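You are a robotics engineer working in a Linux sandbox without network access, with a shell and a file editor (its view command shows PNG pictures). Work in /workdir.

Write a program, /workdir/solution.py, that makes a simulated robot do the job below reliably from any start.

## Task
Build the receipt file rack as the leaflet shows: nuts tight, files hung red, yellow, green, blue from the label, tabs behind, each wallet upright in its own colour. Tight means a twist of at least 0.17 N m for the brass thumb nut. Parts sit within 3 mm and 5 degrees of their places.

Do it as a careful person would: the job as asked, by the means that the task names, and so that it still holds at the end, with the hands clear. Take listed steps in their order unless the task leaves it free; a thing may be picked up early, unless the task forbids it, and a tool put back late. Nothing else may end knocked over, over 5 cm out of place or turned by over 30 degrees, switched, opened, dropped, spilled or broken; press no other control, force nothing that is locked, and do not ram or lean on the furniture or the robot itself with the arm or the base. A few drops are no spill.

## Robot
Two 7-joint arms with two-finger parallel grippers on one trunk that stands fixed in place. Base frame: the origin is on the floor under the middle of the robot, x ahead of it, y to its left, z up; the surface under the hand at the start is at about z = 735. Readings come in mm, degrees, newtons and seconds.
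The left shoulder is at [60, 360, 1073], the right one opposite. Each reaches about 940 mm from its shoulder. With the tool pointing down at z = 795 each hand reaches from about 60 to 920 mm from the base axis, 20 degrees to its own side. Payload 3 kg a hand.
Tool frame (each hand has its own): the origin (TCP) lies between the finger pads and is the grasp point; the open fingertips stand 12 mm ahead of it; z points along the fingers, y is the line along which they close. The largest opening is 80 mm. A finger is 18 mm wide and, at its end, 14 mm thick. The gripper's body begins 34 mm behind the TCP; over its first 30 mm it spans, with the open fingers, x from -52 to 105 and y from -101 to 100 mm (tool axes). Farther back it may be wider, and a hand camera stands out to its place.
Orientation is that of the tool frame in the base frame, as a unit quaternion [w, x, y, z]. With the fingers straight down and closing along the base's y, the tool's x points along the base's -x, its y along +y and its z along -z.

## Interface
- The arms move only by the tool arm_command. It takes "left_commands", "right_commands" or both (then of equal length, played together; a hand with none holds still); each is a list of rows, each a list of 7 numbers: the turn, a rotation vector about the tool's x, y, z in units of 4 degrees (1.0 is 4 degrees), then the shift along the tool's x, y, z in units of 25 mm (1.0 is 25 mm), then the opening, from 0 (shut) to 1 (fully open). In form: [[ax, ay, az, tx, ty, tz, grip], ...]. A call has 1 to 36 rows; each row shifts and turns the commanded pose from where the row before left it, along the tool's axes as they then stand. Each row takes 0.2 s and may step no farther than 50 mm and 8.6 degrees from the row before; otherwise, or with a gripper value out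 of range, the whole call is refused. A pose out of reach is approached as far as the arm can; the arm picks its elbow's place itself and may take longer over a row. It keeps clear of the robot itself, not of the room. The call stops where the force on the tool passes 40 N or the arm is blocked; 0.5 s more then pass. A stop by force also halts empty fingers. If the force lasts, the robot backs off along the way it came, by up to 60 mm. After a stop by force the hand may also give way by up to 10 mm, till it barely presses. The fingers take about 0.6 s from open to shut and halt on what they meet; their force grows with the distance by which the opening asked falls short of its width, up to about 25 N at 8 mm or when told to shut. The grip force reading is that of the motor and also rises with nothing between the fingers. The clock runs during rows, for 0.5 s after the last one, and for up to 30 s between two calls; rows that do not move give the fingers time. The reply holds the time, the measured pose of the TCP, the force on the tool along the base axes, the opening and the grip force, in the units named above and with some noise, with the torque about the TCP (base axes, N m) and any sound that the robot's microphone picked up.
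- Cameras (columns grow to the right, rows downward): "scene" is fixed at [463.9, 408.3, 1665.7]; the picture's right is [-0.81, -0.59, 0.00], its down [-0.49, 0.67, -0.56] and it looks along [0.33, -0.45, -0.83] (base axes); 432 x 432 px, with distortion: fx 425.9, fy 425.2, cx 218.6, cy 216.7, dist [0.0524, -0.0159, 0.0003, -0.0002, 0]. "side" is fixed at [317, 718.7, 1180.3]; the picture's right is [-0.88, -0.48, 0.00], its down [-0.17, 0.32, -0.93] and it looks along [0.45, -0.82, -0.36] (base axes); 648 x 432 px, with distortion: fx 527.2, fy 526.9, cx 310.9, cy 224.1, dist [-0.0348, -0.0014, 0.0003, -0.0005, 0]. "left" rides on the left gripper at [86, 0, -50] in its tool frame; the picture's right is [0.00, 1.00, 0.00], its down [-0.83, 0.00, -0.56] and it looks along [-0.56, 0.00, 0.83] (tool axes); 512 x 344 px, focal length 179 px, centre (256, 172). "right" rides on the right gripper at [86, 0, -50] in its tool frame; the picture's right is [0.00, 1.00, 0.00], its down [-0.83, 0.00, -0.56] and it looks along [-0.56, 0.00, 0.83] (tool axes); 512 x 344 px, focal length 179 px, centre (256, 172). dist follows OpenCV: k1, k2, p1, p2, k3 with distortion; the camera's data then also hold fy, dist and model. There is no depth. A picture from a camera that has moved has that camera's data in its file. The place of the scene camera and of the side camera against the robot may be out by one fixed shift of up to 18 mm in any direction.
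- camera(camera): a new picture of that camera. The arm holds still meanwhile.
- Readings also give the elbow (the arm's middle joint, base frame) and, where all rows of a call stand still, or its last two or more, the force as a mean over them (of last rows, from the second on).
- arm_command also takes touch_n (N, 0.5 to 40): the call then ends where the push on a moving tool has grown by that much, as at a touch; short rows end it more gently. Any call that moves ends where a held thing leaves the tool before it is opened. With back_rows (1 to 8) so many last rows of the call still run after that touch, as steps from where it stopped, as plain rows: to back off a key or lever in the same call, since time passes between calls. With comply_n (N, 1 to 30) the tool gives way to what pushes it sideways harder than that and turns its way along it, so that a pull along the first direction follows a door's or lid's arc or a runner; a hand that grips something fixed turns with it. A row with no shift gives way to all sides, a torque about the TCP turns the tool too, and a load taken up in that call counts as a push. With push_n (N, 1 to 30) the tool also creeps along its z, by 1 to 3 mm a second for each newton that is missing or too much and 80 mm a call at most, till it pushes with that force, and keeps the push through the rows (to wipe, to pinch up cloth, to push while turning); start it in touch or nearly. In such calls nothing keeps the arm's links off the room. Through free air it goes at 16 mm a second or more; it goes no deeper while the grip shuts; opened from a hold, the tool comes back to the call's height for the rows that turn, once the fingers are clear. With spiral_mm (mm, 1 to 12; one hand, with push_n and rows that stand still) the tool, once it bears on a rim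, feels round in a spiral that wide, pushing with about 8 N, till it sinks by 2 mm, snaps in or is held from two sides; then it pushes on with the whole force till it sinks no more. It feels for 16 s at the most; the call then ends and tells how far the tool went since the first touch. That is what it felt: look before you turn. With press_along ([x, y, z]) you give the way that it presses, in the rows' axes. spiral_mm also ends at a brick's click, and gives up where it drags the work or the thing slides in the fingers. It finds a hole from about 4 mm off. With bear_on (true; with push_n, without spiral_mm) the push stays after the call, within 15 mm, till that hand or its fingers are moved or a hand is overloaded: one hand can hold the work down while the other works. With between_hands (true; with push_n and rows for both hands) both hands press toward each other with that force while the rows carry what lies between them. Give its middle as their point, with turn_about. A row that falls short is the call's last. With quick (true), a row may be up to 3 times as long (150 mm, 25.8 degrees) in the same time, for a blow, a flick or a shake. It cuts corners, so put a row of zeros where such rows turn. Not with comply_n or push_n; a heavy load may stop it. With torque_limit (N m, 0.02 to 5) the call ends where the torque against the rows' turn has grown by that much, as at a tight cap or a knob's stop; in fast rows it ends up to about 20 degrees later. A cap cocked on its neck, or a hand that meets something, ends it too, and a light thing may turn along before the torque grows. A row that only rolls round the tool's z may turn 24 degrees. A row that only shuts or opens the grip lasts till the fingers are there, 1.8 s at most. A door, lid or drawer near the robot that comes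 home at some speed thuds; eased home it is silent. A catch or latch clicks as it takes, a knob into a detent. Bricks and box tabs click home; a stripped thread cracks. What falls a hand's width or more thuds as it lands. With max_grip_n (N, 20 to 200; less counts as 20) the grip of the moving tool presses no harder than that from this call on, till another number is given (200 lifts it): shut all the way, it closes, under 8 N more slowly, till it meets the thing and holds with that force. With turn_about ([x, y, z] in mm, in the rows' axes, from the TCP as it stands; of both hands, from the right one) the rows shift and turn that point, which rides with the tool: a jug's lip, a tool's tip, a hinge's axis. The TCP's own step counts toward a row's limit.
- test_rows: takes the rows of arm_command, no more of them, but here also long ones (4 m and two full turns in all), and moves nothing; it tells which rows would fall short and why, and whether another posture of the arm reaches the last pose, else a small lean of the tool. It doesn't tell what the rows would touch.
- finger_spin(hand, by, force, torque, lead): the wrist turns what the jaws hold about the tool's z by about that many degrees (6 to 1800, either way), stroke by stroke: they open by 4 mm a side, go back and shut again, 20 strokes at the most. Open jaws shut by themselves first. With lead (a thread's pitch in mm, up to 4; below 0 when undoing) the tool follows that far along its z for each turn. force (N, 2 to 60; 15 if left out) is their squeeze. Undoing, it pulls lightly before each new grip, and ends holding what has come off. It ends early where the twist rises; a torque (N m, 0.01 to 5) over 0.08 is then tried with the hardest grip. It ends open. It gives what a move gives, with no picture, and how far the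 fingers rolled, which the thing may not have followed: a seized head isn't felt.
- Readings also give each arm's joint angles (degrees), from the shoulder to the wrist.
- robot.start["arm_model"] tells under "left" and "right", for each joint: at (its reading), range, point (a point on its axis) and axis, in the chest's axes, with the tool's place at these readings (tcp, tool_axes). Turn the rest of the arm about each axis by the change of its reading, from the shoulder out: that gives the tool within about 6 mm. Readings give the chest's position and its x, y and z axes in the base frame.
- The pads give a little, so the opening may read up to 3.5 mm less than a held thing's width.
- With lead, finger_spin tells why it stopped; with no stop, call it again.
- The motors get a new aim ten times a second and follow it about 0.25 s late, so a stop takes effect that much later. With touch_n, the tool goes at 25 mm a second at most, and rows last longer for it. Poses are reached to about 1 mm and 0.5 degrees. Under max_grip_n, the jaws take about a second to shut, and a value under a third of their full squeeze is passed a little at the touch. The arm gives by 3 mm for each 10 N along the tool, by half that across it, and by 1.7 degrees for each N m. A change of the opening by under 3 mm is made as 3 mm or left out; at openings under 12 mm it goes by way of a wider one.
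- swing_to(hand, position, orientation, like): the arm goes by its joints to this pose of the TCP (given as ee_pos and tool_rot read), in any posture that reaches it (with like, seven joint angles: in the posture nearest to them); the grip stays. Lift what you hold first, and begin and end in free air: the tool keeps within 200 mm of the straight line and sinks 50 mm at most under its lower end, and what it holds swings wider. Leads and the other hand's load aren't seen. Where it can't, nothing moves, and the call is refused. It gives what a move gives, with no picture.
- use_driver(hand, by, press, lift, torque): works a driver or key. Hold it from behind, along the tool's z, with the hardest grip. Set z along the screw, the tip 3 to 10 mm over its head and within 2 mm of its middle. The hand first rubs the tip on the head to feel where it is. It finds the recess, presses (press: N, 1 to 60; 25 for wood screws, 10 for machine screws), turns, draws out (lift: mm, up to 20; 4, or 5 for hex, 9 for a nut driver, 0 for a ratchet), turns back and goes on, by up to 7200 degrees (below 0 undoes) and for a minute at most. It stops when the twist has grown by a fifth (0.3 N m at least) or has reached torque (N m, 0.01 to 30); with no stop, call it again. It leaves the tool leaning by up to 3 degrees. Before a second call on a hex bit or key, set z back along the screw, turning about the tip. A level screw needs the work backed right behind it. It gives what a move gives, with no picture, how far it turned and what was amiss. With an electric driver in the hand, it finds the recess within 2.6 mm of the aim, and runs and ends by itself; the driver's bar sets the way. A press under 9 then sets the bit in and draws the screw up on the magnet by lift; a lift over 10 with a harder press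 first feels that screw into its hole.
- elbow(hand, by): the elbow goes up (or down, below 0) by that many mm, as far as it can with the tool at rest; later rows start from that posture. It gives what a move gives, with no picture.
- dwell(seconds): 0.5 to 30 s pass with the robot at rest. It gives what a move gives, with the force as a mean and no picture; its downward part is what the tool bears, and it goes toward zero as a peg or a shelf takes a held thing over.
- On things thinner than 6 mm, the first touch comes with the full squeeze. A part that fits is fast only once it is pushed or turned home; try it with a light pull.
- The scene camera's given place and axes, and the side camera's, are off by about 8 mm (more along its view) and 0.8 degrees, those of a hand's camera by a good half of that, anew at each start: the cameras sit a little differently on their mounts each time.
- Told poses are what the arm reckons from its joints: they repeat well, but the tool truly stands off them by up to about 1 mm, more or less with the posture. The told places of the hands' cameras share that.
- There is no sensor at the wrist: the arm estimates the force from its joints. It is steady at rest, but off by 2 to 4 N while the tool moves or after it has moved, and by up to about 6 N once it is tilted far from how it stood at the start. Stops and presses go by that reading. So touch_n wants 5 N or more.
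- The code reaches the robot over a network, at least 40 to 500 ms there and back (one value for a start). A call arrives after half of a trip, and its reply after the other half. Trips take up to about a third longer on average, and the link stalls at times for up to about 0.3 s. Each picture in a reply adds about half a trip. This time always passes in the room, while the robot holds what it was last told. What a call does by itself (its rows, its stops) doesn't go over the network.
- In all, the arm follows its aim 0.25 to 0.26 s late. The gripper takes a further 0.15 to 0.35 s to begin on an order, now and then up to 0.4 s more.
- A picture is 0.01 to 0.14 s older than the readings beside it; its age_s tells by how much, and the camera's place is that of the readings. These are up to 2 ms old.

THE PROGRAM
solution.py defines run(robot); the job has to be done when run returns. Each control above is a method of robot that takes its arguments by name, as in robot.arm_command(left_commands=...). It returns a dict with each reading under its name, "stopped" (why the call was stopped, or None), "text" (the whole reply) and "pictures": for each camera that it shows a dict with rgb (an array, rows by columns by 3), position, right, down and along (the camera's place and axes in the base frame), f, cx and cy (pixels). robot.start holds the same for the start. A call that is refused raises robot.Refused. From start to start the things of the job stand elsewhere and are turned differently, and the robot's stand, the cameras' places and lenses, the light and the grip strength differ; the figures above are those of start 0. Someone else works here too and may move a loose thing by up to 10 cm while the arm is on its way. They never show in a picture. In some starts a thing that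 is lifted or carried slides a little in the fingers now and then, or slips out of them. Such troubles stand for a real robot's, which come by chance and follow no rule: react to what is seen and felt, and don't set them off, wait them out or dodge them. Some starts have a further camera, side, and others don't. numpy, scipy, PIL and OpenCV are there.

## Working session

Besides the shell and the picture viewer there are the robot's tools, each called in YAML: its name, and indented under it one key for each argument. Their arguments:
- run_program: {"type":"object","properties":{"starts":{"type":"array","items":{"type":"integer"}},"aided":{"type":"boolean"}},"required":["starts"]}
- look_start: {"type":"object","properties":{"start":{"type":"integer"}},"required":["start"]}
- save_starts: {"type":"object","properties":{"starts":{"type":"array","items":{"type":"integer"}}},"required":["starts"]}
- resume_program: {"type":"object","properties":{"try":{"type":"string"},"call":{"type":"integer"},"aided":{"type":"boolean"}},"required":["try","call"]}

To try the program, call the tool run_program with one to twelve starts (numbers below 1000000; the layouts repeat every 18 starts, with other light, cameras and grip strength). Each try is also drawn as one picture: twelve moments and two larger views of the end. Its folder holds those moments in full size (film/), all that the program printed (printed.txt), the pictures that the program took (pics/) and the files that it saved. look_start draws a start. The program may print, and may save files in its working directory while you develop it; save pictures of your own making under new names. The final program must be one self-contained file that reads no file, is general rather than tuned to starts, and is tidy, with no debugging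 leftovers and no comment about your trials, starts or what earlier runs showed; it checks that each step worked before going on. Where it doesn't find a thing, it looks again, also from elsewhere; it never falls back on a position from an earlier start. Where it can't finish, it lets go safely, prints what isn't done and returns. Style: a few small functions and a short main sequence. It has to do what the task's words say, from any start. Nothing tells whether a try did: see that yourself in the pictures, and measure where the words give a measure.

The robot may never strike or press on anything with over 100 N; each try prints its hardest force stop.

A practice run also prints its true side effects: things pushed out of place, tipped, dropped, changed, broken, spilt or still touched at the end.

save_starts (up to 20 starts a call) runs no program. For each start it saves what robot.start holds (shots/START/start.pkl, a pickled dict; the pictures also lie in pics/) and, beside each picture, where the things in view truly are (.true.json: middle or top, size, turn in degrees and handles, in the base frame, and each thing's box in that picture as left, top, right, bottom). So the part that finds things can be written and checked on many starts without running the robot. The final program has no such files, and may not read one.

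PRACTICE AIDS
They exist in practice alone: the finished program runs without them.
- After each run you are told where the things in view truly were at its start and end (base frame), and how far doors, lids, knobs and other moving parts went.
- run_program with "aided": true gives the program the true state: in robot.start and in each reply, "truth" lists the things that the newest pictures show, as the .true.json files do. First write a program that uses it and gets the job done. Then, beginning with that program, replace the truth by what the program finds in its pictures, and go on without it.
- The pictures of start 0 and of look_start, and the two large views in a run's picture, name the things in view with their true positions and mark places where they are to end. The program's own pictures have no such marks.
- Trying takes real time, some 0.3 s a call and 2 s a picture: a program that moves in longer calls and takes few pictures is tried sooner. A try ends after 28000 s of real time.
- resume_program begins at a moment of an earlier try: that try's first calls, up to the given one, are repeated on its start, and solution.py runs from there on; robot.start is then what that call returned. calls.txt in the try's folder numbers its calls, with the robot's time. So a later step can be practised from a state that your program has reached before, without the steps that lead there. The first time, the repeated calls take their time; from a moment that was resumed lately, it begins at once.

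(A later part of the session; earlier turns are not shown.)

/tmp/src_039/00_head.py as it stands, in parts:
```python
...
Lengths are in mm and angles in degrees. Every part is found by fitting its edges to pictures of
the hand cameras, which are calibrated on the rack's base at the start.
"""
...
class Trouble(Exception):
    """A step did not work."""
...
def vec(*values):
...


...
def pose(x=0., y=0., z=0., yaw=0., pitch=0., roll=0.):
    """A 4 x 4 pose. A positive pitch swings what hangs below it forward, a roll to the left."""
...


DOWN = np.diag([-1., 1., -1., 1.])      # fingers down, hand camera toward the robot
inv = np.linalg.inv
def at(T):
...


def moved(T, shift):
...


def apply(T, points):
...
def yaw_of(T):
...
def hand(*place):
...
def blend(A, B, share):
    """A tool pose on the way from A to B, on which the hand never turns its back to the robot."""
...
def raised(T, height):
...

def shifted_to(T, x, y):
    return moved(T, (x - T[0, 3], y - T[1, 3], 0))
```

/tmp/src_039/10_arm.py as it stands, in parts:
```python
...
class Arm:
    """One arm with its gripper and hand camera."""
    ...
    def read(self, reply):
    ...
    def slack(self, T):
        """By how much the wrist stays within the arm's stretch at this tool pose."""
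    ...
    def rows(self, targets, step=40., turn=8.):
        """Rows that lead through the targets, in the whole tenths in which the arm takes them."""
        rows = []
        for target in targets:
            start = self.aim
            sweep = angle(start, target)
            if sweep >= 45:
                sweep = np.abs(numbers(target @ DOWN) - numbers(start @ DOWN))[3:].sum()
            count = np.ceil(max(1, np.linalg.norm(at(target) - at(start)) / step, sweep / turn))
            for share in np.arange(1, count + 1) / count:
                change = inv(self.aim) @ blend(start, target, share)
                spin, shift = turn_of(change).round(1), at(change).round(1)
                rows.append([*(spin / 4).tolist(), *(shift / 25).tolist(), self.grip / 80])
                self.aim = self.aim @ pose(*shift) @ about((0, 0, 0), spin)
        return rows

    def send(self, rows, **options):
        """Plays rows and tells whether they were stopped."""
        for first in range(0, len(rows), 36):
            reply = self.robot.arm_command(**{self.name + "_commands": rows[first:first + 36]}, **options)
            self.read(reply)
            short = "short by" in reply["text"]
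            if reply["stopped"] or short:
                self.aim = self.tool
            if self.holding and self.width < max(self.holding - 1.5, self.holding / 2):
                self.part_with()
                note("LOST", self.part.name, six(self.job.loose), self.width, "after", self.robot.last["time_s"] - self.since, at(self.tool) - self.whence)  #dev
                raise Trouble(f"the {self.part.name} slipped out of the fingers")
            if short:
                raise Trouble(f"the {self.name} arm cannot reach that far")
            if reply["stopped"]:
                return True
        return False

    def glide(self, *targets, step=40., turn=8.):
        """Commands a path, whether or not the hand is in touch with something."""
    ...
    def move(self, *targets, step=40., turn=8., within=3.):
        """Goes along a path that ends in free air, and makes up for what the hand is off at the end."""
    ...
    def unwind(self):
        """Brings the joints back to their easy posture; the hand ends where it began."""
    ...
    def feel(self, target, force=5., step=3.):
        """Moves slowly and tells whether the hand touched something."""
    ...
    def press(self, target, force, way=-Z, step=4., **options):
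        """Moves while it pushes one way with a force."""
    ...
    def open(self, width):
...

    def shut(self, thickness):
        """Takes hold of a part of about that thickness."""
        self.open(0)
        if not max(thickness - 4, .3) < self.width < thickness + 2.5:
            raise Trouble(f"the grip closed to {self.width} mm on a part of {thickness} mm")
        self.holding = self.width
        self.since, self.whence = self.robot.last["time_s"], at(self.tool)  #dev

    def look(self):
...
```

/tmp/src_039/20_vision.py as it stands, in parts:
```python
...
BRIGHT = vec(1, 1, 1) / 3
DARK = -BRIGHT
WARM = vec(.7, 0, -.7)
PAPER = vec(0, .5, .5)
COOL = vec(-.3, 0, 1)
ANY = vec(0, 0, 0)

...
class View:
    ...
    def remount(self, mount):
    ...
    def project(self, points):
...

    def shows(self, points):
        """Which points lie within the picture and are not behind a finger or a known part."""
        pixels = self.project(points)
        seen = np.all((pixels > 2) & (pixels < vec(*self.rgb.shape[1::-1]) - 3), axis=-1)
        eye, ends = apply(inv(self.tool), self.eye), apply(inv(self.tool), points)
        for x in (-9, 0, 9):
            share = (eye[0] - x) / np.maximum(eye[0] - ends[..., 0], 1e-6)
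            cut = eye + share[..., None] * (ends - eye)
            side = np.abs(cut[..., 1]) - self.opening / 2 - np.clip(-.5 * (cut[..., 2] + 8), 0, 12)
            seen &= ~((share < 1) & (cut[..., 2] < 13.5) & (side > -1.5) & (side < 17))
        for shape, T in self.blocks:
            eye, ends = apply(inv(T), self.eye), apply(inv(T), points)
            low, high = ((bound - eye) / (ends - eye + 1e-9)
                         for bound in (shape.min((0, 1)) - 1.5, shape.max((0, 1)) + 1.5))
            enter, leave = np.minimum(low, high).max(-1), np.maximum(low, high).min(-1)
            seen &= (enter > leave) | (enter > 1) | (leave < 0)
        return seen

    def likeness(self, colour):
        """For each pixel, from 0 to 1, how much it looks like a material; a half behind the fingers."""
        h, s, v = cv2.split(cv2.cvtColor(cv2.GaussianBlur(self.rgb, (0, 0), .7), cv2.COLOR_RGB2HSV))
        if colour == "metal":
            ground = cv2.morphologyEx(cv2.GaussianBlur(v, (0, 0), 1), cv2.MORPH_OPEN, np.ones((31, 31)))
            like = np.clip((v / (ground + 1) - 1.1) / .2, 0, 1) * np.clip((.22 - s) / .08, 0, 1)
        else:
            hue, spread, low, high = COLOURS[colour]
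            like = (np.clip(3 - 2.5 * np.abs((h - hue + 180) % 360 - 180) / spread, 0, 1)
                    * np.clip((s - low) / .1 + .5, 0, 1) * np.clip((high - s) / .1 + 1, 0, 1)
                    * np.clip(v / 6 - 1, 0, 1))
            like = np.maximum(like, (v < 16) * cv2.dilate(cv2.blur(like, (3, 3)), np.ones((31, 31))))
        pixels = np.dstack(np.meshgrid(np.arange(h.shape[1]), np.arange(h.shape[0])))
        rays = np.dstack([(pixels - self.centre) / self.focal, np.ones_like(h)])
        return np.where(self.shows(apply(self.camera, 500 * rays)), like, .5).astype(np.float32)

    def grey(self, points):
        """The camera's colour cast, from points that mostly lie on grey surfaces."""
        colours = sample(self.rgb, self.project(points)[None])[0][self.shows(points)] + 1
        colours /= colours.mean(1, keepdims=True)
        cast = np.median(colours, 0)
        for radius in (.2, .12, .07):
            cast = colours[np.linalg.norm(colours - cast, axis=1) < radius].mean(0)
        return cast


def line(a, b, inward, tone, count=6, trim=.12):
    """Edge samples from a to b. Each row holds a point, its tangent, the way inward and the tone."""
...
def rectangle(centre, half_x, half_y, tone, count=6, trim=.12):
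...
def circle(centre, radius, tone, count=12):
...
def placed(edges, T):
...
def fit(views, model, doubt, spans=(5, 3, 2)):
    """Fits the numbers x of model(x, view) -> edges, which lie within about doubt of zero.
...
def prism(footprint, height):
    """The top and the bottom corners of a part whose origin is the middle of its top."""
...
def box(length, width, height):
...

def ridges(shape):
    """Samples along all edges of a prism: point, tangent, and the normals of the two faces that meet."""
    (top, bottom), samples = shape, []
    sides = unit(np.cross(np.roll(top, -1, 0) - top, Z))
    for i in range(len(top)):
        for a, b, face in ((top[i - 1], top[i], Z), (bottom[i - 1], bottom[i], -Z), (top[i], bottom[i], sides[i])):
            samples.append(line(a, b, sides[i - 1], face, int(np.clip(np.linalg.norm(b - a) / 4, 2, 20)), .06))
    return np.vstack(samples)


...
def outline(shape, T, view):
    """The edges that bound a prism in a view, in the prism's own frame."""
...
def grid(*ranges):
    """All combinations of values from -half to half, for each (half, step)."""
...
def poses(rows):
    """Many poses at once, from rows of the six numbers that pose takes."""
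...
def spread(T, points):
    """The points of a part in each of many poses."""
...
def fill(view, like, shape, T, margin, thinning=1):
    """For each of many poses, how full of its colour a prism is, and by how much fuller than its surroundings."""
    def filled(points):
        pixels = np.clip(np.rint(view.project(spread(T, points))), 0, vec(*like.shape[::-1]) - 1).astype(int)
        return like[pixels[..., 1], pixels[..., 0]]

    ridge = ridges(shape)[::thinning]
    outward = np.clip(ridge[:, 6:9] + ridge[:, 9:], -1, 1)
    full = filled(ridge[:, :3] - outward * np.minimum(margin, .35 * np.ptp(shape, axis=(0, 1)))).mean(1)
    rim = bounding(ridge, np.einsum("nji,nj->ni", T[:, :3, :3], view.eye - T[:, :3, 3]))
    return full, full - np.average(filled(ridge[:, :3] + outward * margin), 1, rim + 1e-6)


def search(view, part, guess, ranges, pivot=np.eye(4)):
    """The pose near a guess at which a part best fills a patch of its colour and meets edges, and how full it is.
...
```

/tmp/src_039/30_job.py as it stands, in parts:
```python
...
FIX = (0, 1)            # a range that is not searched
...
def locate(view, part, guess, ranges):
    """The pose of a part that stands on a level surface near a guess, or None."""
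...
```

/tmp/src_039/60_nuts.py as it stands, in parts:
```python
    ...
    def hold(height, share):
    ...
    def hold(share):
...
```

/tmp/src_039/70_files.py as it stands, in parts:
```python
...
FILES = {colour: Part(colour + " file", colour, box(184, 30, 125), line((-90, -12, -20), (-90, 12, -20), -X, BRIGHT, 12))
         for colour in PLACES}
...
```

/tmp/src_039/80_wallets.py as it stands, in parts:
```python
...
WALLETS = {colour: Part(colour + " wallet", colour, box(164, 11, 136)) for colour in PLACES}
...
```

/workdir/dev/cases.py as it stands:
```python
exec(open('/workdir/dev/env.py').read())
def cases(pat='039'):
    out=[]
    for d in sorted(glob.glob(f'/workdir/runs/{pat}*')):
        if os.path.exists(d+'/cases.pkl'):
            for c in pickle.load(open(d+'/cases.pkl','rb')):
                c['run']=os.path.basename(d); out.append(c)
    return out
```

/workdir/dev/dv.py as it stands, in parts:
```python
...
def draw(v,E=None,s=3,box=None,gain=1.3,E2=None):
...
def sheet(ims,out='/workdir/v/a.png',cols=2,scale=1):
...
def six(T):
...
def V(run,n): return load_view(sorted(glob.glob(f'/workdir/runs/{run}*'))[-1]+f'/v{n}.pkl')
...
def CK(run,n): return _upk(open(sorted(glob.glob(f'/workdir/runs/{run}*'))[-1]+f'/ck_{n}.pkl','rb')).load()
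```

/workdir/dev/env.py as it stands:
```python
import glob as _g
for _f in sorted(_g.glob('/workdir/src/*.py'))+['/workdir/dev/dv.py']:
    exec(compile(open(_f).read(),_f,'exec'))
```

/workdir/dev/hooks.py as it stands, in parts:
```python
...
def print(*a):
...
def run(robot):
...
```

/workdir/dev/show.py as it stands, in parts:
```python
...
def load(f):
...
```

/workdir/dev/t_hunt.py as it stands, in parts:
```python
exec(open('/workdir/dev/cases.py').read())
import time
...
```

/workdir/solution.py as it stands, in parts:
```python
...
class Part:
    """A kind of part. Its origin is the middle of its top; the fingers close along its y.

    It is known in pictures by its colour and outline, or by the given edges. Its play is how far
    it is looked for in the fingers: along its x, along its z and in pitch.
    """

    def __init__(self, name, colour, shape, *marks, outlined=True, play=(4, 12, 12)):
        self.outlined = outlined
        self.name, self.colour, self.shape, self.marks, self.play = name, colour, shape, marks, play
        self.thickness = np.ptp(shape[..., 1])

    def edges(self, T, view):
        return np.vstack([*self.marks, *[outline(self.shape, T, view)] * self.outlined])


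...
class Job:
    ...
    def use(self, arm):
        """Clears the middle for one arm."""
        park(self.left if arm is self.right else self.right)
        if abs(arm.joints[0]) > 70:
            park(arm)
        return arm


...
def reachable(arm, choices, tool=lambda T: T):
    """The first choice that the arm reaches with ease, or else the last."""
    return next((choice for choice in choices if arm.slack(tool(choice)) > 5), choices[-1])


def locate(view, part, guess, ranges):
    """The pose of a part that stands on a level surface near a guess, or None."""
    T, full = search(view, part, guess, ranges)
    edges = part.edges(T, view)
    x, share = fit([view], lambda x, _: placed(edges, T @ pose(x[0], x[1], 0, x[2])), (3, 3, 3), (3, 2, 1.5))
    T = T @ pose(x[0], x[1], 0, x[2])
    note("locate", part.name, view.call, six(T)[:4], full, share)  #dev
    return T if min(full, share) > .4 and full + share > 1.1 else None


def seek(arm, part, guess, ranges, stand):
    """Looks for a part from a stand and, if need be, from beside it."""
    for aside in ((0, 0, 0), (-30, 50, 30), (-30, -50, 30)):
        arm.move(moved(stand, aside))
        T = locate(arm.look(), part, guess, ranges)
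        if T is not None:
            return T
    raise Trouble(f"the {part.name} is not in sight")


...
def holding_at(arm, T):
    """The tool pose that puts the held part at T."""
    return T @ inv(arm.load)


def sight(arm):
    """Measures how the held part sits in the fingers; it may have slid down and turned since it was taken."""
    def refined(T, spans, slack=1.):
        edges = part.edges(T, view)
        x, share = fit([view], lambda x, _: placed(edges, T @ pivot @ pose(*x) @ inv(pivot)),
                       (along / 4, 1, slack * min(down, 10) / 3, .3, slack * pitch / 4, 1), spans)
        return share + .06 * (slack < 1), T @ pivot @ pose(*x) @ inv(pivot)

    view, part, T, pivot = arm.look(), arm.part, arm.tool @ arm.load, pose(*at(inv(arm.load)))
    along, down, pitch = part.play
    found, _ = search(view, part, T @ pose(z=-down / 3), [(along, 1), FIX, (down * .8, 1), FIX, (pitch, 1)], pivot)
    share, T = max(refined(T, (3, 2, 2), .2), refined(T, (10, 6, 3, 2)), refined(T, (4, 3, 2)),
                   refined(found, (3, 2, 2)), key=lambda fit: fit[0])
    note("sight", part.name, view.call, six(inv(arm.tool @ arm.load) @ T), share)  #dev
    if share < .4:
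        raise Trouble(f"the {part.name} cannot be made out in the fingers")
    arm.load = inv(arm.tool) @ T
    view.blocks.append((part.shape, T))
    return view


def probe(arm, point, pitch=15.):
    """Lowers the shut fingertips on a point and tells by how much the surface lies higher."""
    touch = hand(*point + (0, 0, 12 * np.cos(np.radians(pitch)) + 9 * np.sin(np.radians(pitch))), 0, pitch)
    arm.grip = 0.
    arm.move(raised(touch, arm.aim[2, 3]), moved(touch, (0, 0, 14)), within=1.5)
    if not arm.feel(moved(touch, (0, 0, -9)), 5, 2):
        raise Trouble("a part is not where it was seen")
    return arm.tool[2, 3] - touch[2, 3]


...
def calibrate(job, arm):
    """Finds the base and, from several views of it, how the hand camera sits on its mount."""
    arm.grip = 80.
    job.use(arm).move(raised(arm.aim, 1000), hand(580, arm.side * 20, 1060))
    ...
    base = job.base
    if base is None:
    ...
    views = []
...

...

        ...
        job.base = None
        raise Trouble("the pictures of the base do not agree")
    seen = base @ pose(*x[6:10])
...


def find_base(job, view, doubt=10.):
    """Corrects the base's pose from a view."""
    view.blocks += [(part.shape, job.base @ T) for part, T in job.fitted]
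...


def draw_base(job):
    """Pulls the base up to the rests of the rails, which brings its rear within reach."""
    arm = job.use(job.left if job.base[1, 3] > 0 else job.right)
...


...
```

```bash
cd /workdir && cat > dev/t_stock.py <<'E'
exec(open('/workdir/dev/env.py').read())
import re
out=[]
def note(*a): out.append(a)
for d in sorted(glob.glob('/workdir/runs/03[67]*')):
    log=open(d+'/log.txt').read(); run=os.path.basename(d); kit=CK(run,2)['job']['kit']; row=[]
    for kind,P,T in (('file',FILES,pose(0,300,103)),('wallet',WALLETS,pose(0,-320,114))):
        m=re.search(r'locate blue %s (\d+)'%kind,log)
        if not m: continue
        v=V(run,int(m.group(1)))
        for c,p in P.items():
            U=locate(v,p,kit@T,[(100,5),(200,4),FIX,(20,5),FIX]); a=out[-1]
            row.append(f"{c[0]}{'!' if U is None else ' '}{a[3][0]:.0f},{a[3][1]-kit[1,3]:.0f} {a[4]:.2f} {a[5]:.2f}")
    print(run[-2:],' | '.join(row))
E
python3 dev/t_stock.py
```

```text
t0 
t1 b 799,339 0.74 0.70 | g 797,208 0.73 0.56 | y 795,405 0.71 0.52 | r 794,273 0.78 0.82 | b 811,-349 0.57 0.90 | g 810,-245 0.48 0.77 | y 810,-401 0.61 0.83 | r 809,-297 0.67 0.87
t2 
t4 
t5 
t8 
18 b 794,339 0.75 0.71 | g 796,208 0.73 0.60 | y 795,404 0.70 0.55 | r 796,273 0.72 0.85 | b 811,-349 0.57 0.95 | g 810,-245 0.50 0.79 | y 810,-401 0.62 0.83 | r 808,-297 0.72 0.75
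20 b 795,339 0.79 0.75 | g 794,208 0.76 0.64 | y 796,406 0.69 0.66 | r 789,274 0.77 0.68 | b 811,-349 0.61 0.90 | g 810,-245 0.50 0.77 | y 811,-401 0.62 0.86 | r 809,-297 0.60 0.87
22 
23 
24 b 796,340 0.74 0.78 | g 796,206 0.68 0.62 | y 796,405 0.66 0.57 | r 796,273 0.72 0.70 | b 811,-348 0.55 0.89 | g 810,-245 0.49 0.76 | y 810,-400 0.62 0.74 | r 810,-297 0.63 0.82
25 
26 
27 b 796,340 0.73 0.71 | g 795,208 0.68 0.59 | y 795,406 0.64 0.69 | r 795,273 0.75 0.86 | b 811,-349 0.52 0.94 | g 810,-245 0.43 0.75 | y 810,-401 0.63 0.81 | r 808,-298 0.68 0.88
28 
30 b 795,340 0.82 0.68 | g 794,208 0.78 0.79 | y 794,405 0.67 0.67 | r 794,273 0.73 0.77 | b 810,-349 0.58 0.92 | g 810,-245 0.48 0.74 | y 809,-401 0.57 0.82 | r 808,-297 0.65 0.81
```

```bash
cd /workdir && python3 - <<'E'
import re
def sub(f,a,b,n=1):
    s=open(f).read(); assert a in s,(f,a); open(f,'w').write(s.replace(a,b) if n==0 else s.replace(a,b,n))
# head
sub('src/00_head.py','''def shifted_to(T, x, y):''','''def distance(A, B):
    return np.linalg.norm(at(A) - at(B))


def shifted_to(T, x, y):''')
# arm
sub('src/10_arm.py','''            count = np.ceil(max(1, np.linalg.norm(at(target) - at(start)) / step, sweep / turn))''','''            count = np.ceil(max(1, distance(start, target) / step, sweep / turn))''')
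sub('src/10_arm.py','''    def send(self, rows, **options):''','''    def follows(self, *targets):
        """Asks the robot whether the arm can go along a path."""
        aim, rows = self.aim, self.rows(targets, 300, 30)
        self.aim = aim
        text = self.robot.test_rows(**{self.name + "_commands": rows[:36]})["text"]
        note("test", len(rows), text[:300])  #dev
        return "short by" not in text

    def send(self, rows, **options):''')
sub('src/10_arm.py','''                note("LOST", self.part.name,''','''                note("LOST", self.job.part.name,''')
sub('src/10_arm.py','''f"the {self.part.name} slipped''','''f"the {self.job.part.name} slipped''')
sub('src/10_arm.py','''    def shut(self, thickness):
        """Takes hold of a part of about that thickness."""
        self.open(0)
        if not max(thickness - 4, .3) < self.width < thickness + 2.5:
            raise Trouble(f"the grip closed to {self.width} mm on a part of {thickness} mm")
        self.holding = self.width
''','''    def shut(self, thickness, grip):
        """Takes hold of a part of about that thickness, with the hand at grip in the part's frame."""
        self.open(0)
        if not max(thickness - 4, .3) < self.width < thickness + 2.5:
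            raise Trouble(f"the grip closed to {self.width} mm on a part of {thickness} mm")
        self.holding, self.load = self.width, inv(grip)
''')
# vision
sub('src/20_vision.py','apply(self.camera, 500 * rays)','apply(self.camera, 900 * rays)')
sub('src/20_vision.py','''def ridges(shape):''','''def block(xs, ys, zs):
    """A box between two bounds along each axis."""
    return box(np.ptp(xs), np.ptp(ys), np.ptp(zs)) + (np.mean(xs), np.mean(ys), max(zs))


def ridges(shape):''')
sub('src/20_vision.py','''    def filled(points):
        pixels = np.clip(np.rint(view.project(spread(T, points))), 0, vec(*like.shape[::-1]) - 1).astype(int)
        return like[pixels[..., 1], pixels[..., 0]]

''','')
sub('src/20_vision.py','''    full = filled(ridge[:, :3] - outward * np.minimum(margin, .35 * np.ptp(shape, axis=(0, 1)))).mean(1)
''','''    inner = ridge[:, :3] - outward * np.minimum(margin, .35 * np.ptp(shape, axis=(0, 1)))
    full = view.pick(like, spread(T, inner)).mean(1)
''')
sub('src/20_vision.py','filled(ridge[:, :3] + outward * margin), 1,','view.pick(like, spread(T, ridge[:, :3] + outward * margin)), 1,')
sub('src/20_vision.py','''    def shows(self, points):''','''    def pick(self, image, points):
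        """The values of an image where the points appear."""
        pixels = np.clip(np.rint(self.project(points)), 0, vec(*image.shape[::-1]) - 1).astype(int)
        return image[pixels[..., 1], pixels[..., 0]]

    def shows(self, points):''')
sub('src/20_vision.py','''    def grey(self, points):''','''    def sharpness(self):
        """For each pixel, from 0 to 1, how much of an edge it lies on."""
        rise = cv2.morphologyEx(cv2.GaussianBlur(self.rgb, (0, 0), .6), cv2.MORPH_GRADIENT, np.ones((3, 3)))
        return 1 - 30 / (np.linalg.norm(rise, axis=2) + 30)

    def grey(self, points):''')
E
cat > src/25_kit.py <<'E'
# ---------------------------------------------------------------- the kit

class Part:
    """A kind of part. Its origin is the middle of its top; the fingers close along its y.

    It is known in pictures by its colour and outline, or by the given edges. Its play is how far
    it is looked for in the fingers: along its x, along its z and in pitch. Its bulk includes what
    stands out from its shape.
    """

    def __init__(self, name, colour, shape, *marks, outlined=True, play=(4, 12, 12), bulk=None):
        self.name, self.colour, self.shape, self.marks, self.play = name, colour, shape, marks, play
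        self.outlined, self.bulk = outlined, shape if bulk is None else bulk
        self.thickness, self.middle = np.ptp(shape[..., 1]), pose(*shape.mean((0, 1)))

    def edges(self, T, view):
        return np.vstack([*self.marks, *[outline(self.shape, T, view)] * self.outlined])


MAT = 744.              # height of the mat on which the kit lies

# Places on the base, from the middle of its top; its label is toward -x.
SOCKETS = FAR_LEFT, NEAR_LEFT, FAR_RIGHT, NEAR_RIGHT = [vec(i * 82, j * 106, 0) for j in (1, -1) for i in (1, -1)]
POCKET = vec(30, 0, 0)
PLACES = {"blue": 51., "green": 17., "yellow": -17., "red": -51.}       # of the files along the rails
POST_TOP = 136.                 # of a fitted post's square part
RAIL_TOP = POST_TOP + 6
NUT_TOP = RAIL_TOP + 14         # of a tight nut
FILE_TOP = RAIL_TOP + 7         # of a hung file's walls
WALLET_TOP = FILE_TOP + 15      # of a wallet that stands in its file
BASE_EDGES = np.vstack([np.delete(rectangle((0, 0, 0), 100, 125, WARM, 12, .05), np.s_[12:24], 0),
                        *(rectangle(socket, 6.2, 6.2, (DARK - WARM) / 2, 3, .25) for socket in SOCKETS),
                        rectangle(POCKET, 25.7, 65.7, DARK, 8), rectangle((-84, 0, 0), 10.4, 40.4, PAPER)])

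BASE = Part("base", "wood", box(200, 250, 22))
WEIGHT = Part("weight", "granite", box(130, 50, 30))
POST = Part("post", "metal", box(12, 12, 152),
            *(line((-6, y, 0), (-6, y, -140), -Y * y, ANY, 14, .01) for y in (-6, 6)),
            *(line((0, y, 3), (0, y, 12), -Y * y, DARK, 3) for y in (-3, 3)),
            line((-5, -2, 0), (-5, 2, 0), -Z, BRIGHT, 8), line((-6, -4, -152), (-6, 4, -152), Z, COOL, 8),
            outlined=False, play=(2, 24, 14), bulk=block((-6, 6), (-6, 6), (-152, 13)))
RAIL = Part("rail", "metal", box(188, 14, 6), rectangle((0, 0, 0), 94, 7, ANY, 10, .06),
            *(circle((x, 0, 0), 3.9, DARK) for x in (-82, 82)), outlined=False, play=(7, 8, 4))
NUT = Part("nut", "brass", prism(circle(0, 11, ANY, 24)[:, :2], 10.5),
           circle(0, 11, ANY, 24), circle(-10.5 * Z, 11, ANY, 24)[[7, 8, 9, 14, 15, 16]],
           circle(-14 * Z, 6.5, ANY, 16)[5:11], *(line((-1, y, 0), (-1, y, -10), -Y * y, ANY, 4) for y in (-11, 11)),
           outlined=False, play=(.4, 8, .9), bulk=box(20, 20, 14))
FILES = {colour: Part(colour + " file", colour, box(184, 30, 125), line((-90, -12, -20), (-90, 12, -20), -X, BRIGHT, 12),
                      bulk=block((-118.5, 118.5), (-15, 15), (-125, 22))) for colour in PLACES}
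WALLETS = {colour: Part(colour + " wallet", colour, box(164, 11, 136)) for colour in PLACES}

# What stands fixed round the kit, from the middle of the base's top as it lies at first.
TABLE_FRONT = block((-262, -217), (-600, 600), (-120, -31))
LEAFLET = block((128, 330), (-220, 220), (-31, 300))
FURNITURE = [TABLE_FRONT, LEAFLET, block((-217, 500), (-600, 600), (-120, -31)),
             block((-215, 120), (-440, 470), (-31, -22)), block((-500, 500), (-700, -625), (-120, 700)),
             *(block((-212, -129), (y - 5, y + 5), (-22, -14)) for y in (-48, 48)),         # the rails' rests
             *(block((x - 13, x + 13), (-195, -169), (-22, -10)) for x in (-80, -25, 30, 85))]      # the posts' holders


E
cat > src/30_job.py <<'E'
# ---------------------------------------------------------------- finding and handling parts

class Job:
    """The two arms and what is known of the parts."""

    def __init__(self, robot):
        self.robot, self.left, self.right = robot, Arm(self, robot, "left"), Arm(self, robot, "right")
        self.base = self.kit = None                     # the base's pose now and at first
        self.stock, self.fitted = [], []                # (part, pose): in the room, and on the base
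        self.part = self.origin = self.loose = None     # the part in work, where it was kept and where it is

    def use(self, arm):
        """Clears the middle for one arm."""
        park(self.left if arm is self.right else self.right)
        if abs(arm.joints[0]) > 70:
            park(arm)
        return arm

    def others(self):
        """All parts but the one in work, with their poses."""
        return [(BASE, self.base), *self.stock, *((part, self.base @ T) for part, T in self.fitted)]


def park(arm):
    home = hand(480, arm.side * 350, 1040)
    if distance(arm.aim, home) > 5:
        arm.move(raised(arm.aim, 1000), home)
    if abs(arm.joints[0]) > 25:
        arm.unwind()


def reachable(arm, choices, tool=lambda T: T):
    """The first choice that the arm reaches with ease, or else the last."""
    return next((choice for choice in choices if arm.slack(tool(choice)) > 5), choices[-1])


def locate(view, part, guess, ranges):
    """The pose of a part that stands on a level surface near a guess, or None."""
    T, full = search(view, part, guess, ranges)
    edges = part.edges(T, view)
    x, share = fit([view], lambda x, _: placed(edges, T @ pose(x[0], x[1], 0, x[2])), (3, 3, 3), (3, 2, 1.5))
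    T = T @ pose(x[0], x[1], 0, x[2])
    note("locate", part.name, view.call, six(T)[:4], full, share)  #dev
    return T if min(full, share) > .4 and full + share > 1.1 else None


def seek(arm, part, guess, ranges, stand):
    """Looks for a part from a stand and, if need be, from beside it."""
    for aside in ((0, 0, 0), (-30, 50, 30), (-30, -50, 30)):
        arm.move(moved(stand, aside))
        T = locate(arm.look(), part, guess, ranges)
        if T is not None:
            return T
    raise Trouble(f"the {part.name} is not in sight")


def grasp(job, arm, T, grip, rise=20., thickness=None):
    """Comes down on the part with the hand at grip in the part's frame, and takes hold."""
    job.loose = T
    arm.move(moved(T @ grip, (0, 0, rise)), within=1.5)
    if arm.feel(T @ grip, 6, 5):
        raise Trouble(f"the fingers came down on the {job.part.name}")
    arm.shut(thickness or job.part.thickness, grip)


def holding_at(arm, T):
    """The tool pose that puts the held part at T."""
    return T @ inv(arm.load)


def sight(job, arm):
    """Measures how the held part sits in the fingers; it may have slid down and turned since it was taken."""
    def refined(T, spans, slack=1.):
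        edges = part.edges(T, view)
        x, share = fit([view], lambda x, _: placed(edges, T @ pivot @ pose(*x) @ inv(pivot)),
                       (along / 4, 1, slack * min(down, 10) / 3, .3, slack * pitch / 4, 1), spans)
        return share + .06 * (slack < 1), T @ pivot @ pose(*x) @ inv(pivot)

    view, part, T, pivot = arm.look(), job.part, arm.tool @ arm.load, pose(*at(inv(arm.load)))
    along, down, pitch = part.play
    found, _ = search(view, part, T @ pose(z=-down / 3), [(along, 1), FIX, (down * .8, 1), FIX, (pitch, 1)], pivot)
    share, T = max(refined(T, (3, 2, 2), .2), refined(T, (10, 6, 3, 2)), refined(T, (4, 3, 2)),
                   refined(found, (3, 2, 2)), key=lambda fit: fit[0])
    note("sight", part.name, view.call, six(inv(arm.tool @ arm.load) @ T), share)  #dev
    if share < .4:
        raise Trouble(f"the {part.name} cannot be made out in the fingers")
    arm.load = inv(arm.tool) @ T
    view.blocks.append((part.shape, T))
    return view


def probe(arm, point, pitch=15.):
    """Lowers the shut fingertips on a point and tells by how much the surface lies higher."""
    touch = hand(*point + (0, 0, 12 * np.cos(np.radians(pitch)) + 9 * np.sin(np.radians(pitch))), 0, pitch)
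    arm.grip = 0.
    arm.move(raised(touch, arm.aim[2, 3]), moved(touch, (0, 0, 14)), within=1.5)
    if not arm.feel(moved(touch, (0, 0, -9)), 5, 2):
        raise Trouble("a part is not where it was seen")
    return arm.tool[2, 3] - touch[2, 3]


def drag(arm, top, by, force):
    """Slides a flat part along under the shut fingertips."""
    probe(arm, top, 25)
    arm.press(arm.aim, force)
    arm.press(moved(arm.aim, by), force)
    arm.glide(moved(arm.aim, (0, 0, 10)), moved(arm.aim, (0, 0, 120)))


# ---------------------------------------------------------------- keeping clear

HAND = np.array([block((-28, 28), (-103, 103), (-100, -35)), block((-55, -26), (-20, 20), (-100, -32)),
                 block((26, 107), (-22, 22), (-80, -43)), block((-55, 55), (-55, 55), (-260, -100))])


def hand_blocks(tool, opening):
    """Boxes round the body, the camera, the wrist and the fingers."""
    fingers = [block((-10, 10), side * (opening / 2 + vec(0, thick)), zs) for side in (1, -1)
               for thick, zs in ((14.5, (-8, 12.5)), (20, (-20, -8)), (28, (-37, -20)))]
    return apply(tool, [*HAND, *fingers])


def obstacles(job):
    return np.array([*apply(job.kit, FURNITURE), *(apply(T, part.bulk) for part, T in job.others())])


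def collide(ones, others):
    """Whether any of some boxes overlaps any of some others."""
    a, b = np.broadcast_arrays(ones.reshape(-1, 1, 8, 3), others.reshape(1, -1, 8, 3))
    first, second = (corners[:, :, [1, 3, 4]] - corners[:, :, :1] for corners in (a, b))
    crossed = np.cross(first[:, :, :, None], second[:, :, None]).reshape(*a.shape[:2], 9, 3)
    a, b = (corners @ np.concatenate([first, second, crossed], 2).swapaxes(2, 3) for corners in (a, b))
    return not np.all(np.any((a.min(2) > b.max(2)) | (b.min(2) > a.max(2)), -1))


def off_wall(job, tool):
    """By how much the forearm keeps off the wall on the right."""
    return (at(tool) - 207 * tool[:3, 2])[1] - job.kit[1, 3] + 410


def fits(job, arm, tool, opening, things):
    """Whether the arm can hold the hand at a pose without touching the things."""
    heading = np.degrees(np.arctan2(*(at(tool) - arm.shoulder)[1::-1]))
    return (arm.slack(tool) > 3 and arm.side * (yaw_of(tool @ DOWN) - heading) < 112 and off_wall(job, tool) > 0
            and not collide(hand_blocks(tool, opening), things))


def route(job, arm, start, end, opening, things, load=None):
    """The lowest way up, across and down for the hand and its load, or None."""
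    def clear(tool):
        return fits(job, arm, tool, opening, things) and (
            load is None or not collide(apply(tool @ load, job.part.bulk + 3 * np.sign(
                job.part.bulk - job.part.bulk.mean((0, 1)))), things))

    for height in np.arange(min(start[2, 3], end[2, 3]), 1120, 25):
        up, down = (raised(T, max(height, T[2, 3] + 22)) for T in (start, end))
        if all(clear(blend(up, down, share)) for share in np.linspace(0, 1, 24)):
            return up, down


# ---------------------------------------------------------------- the base and the stock

def calibrate(job, arm):
    """Finds the base and, from several views of it, how the hand camera sits on its mount."""
    arm.grip = 80.
    job.use(arm).move(raised(arm.aim, 1000), hand(580, arm.side * 20, 1060))
    arm.white = arm.white * arm.look().grey(vec(650, 0, MAT) + grid((70, 4), (500, 4), FIX))
    base = job.base
    if base is None:
        base = seek(arm, BASE, pose(780, 0, MAT + 22), [(150, 10), (200, 10), FIX, (30, 6), FIX], arm.aim)
    views = []
    for x, y, z, yaw, pitch in ((-120, 50, 200, 0, 0), (-80, 90, 200, -90, 0), (-130, 30, 210, 45, 0),
                                (-60, 20, 200, 0, 35), (-90, 20, 95, 0, 10)):
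        arm.move(hand(*at(base) + (x, arm.side * y, z), arm.side * yaw, pitch))
        views.append(arm.look())

    def model(x, view):
        view.remount(x[:6])
        return placed(BASE_EDGES, moved(base @ pose(*x[6:10]), x[10:].reshape(-1, 3)[views.index(view)]))

    x, share = fit(views, model, (5, 5, 5, .5, .5, .5, 20, 20, .7, 5) + 15 * (.3,), (12, 8, 5, 3, 2, 2))
    note("calibrate", x[:10], share)  #dev
    if share < .6:
        job.base = None
        raise Trouble("the pictures of the base do not agree")
    seen = base @ pose(*x[6:10])
    if job.base is None or np.linalg.norm(x[6:8]) > 4:
        job.base = moved(seen, (0, 0, -x[8]))
    if job.kit is None:
        job.kit = job.base
    arm.mount, arm.bias = x[:6], at(seen) - at(job.base)
    arm.aim = moved(arm.aim, -arm.bias)


def find_base(job, view, doubt=10.):
    """Corrects the base's pose from a view."""
    def refined(T):
        x, share = fit([view], lambda x, _: placed(BASE_EDGES, T @ pose(*x)),
                       (doubt, doubt, .05, doubt / 2), (min(8, 2 * doubt), 4, 3, 2, 2))
        note("base", view.call, six(T @ pose(*x))[:4], share)  #dev
        return T @ pose(*x), share

    view.blocks += [(part.shape, job.base @ T) for part, T in job.fitted]
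    base, share = refined(job.base)
    if share < .5:
        base, share = refined(search(view, BASE, job.base, [(100, 5), (100, 5), FIX, (20, 4), FIX])[0])
    if share < .5:
        raise Trouble("the base is not in sight")
    job.base = base


def draw_base(job):
    """Pulls the base up to the rests of the rails, which brings its rear within reach."""
    arm = job.use(job.left if job.base[1, 3] > 0 else job.right)
    arm.grip = 80.
    for _ in range(3):
        arm.move(raised(arm.aim, MAT + 132), job.base @ hand(-70, 0, 110, 0, 10))
        find_base(job, arm.look())
        if job.base[0, 3] < job.kit[0, 3] - 20:
            return
        inside = job.base @ hand(*POCKET + (-6, 0, 5), 0, 18)
        arm.move(moved(inside, (0, 0, 20)))
        if arm.feel(inside):
            continue
        arm.feel(shifted_to(inside, job.kit[0, 3] - 19, inside[1, 3]), 20)
        job.base = moved(job.base, (min(0, arm.tool[0, 3] - inside[0, 3] + 12.5), 0, 0))
        arm.move(moved(arm.aim, (4, 0, 0)), moved(arm.aim, (4, 0, 30)))
    raise Trouble("the base does not come forward")


def take_stock(job):
    """Notes where the posts and the rails are kept, and finds each file and each wallet by its colour."""
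    job.stock = [*((POST, job.kit @ pose(x, -182, POST_TOP - 6)) for x in (-80, -25, 30, 85)),
                 *((RAIL, job.kit @ pose(x, 0, -8, 90)) for x in (-190, -143))]
    for arm, parts, row in ((job.left, FILES, pose(0, 300, 103)), (job.right, WALLETS, pose(0, -320, 114))):
        stand = job.kit @ row @ hand(-100, 0, 130, 0, 10)
        job.use(arm).move(raised(arm.aim, 1000), stand)
        for part in parts.values():
            job.stock.append((part, seek(arm, part, job.kit @ row, [(100, 5), (200, 4), FIX, (20, 5), FIX], stand)))


E
sed -i 's/^ANY = vec(0, 0, 0)$/ANY = vec(0, 0, 0)\n\nFIX = (0, 1)            # a range that is not searched/' src/20_vision.py
rm src/35_strays.py
python3 - <<'E'
exec(open('/workdir/dev/cases.py').read().split('\n',1)[0].replace("exec(open('/workdir/dev/env.py').read())","pass"))
import glob
for f in sorted(glob.glob('/workdir/src/[012]*.py'))+['/workdir/dev/dv.py']: exec(open(f).read())
d=pickle.load(open('/workdir/runs/039_start44/cases.pkl','rb'))[1]
v=V('039_start44',d['calls'][0]); v2=V('039_start44',d['calls'][2])
E=np.vstack([placed(ridges(b),d['kit']) for b in FURNITURE if b[...,2].max()<200 and b[...,0].max()<400]+[placed(ridges(LEAFLET),d['kit'])])
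sheet([draw(v,E,s=3)[100:700,200:1300],draw(v2,E,s=3)[100:700,200:1300]],cols=1)
E
```

```text
(no output)
```

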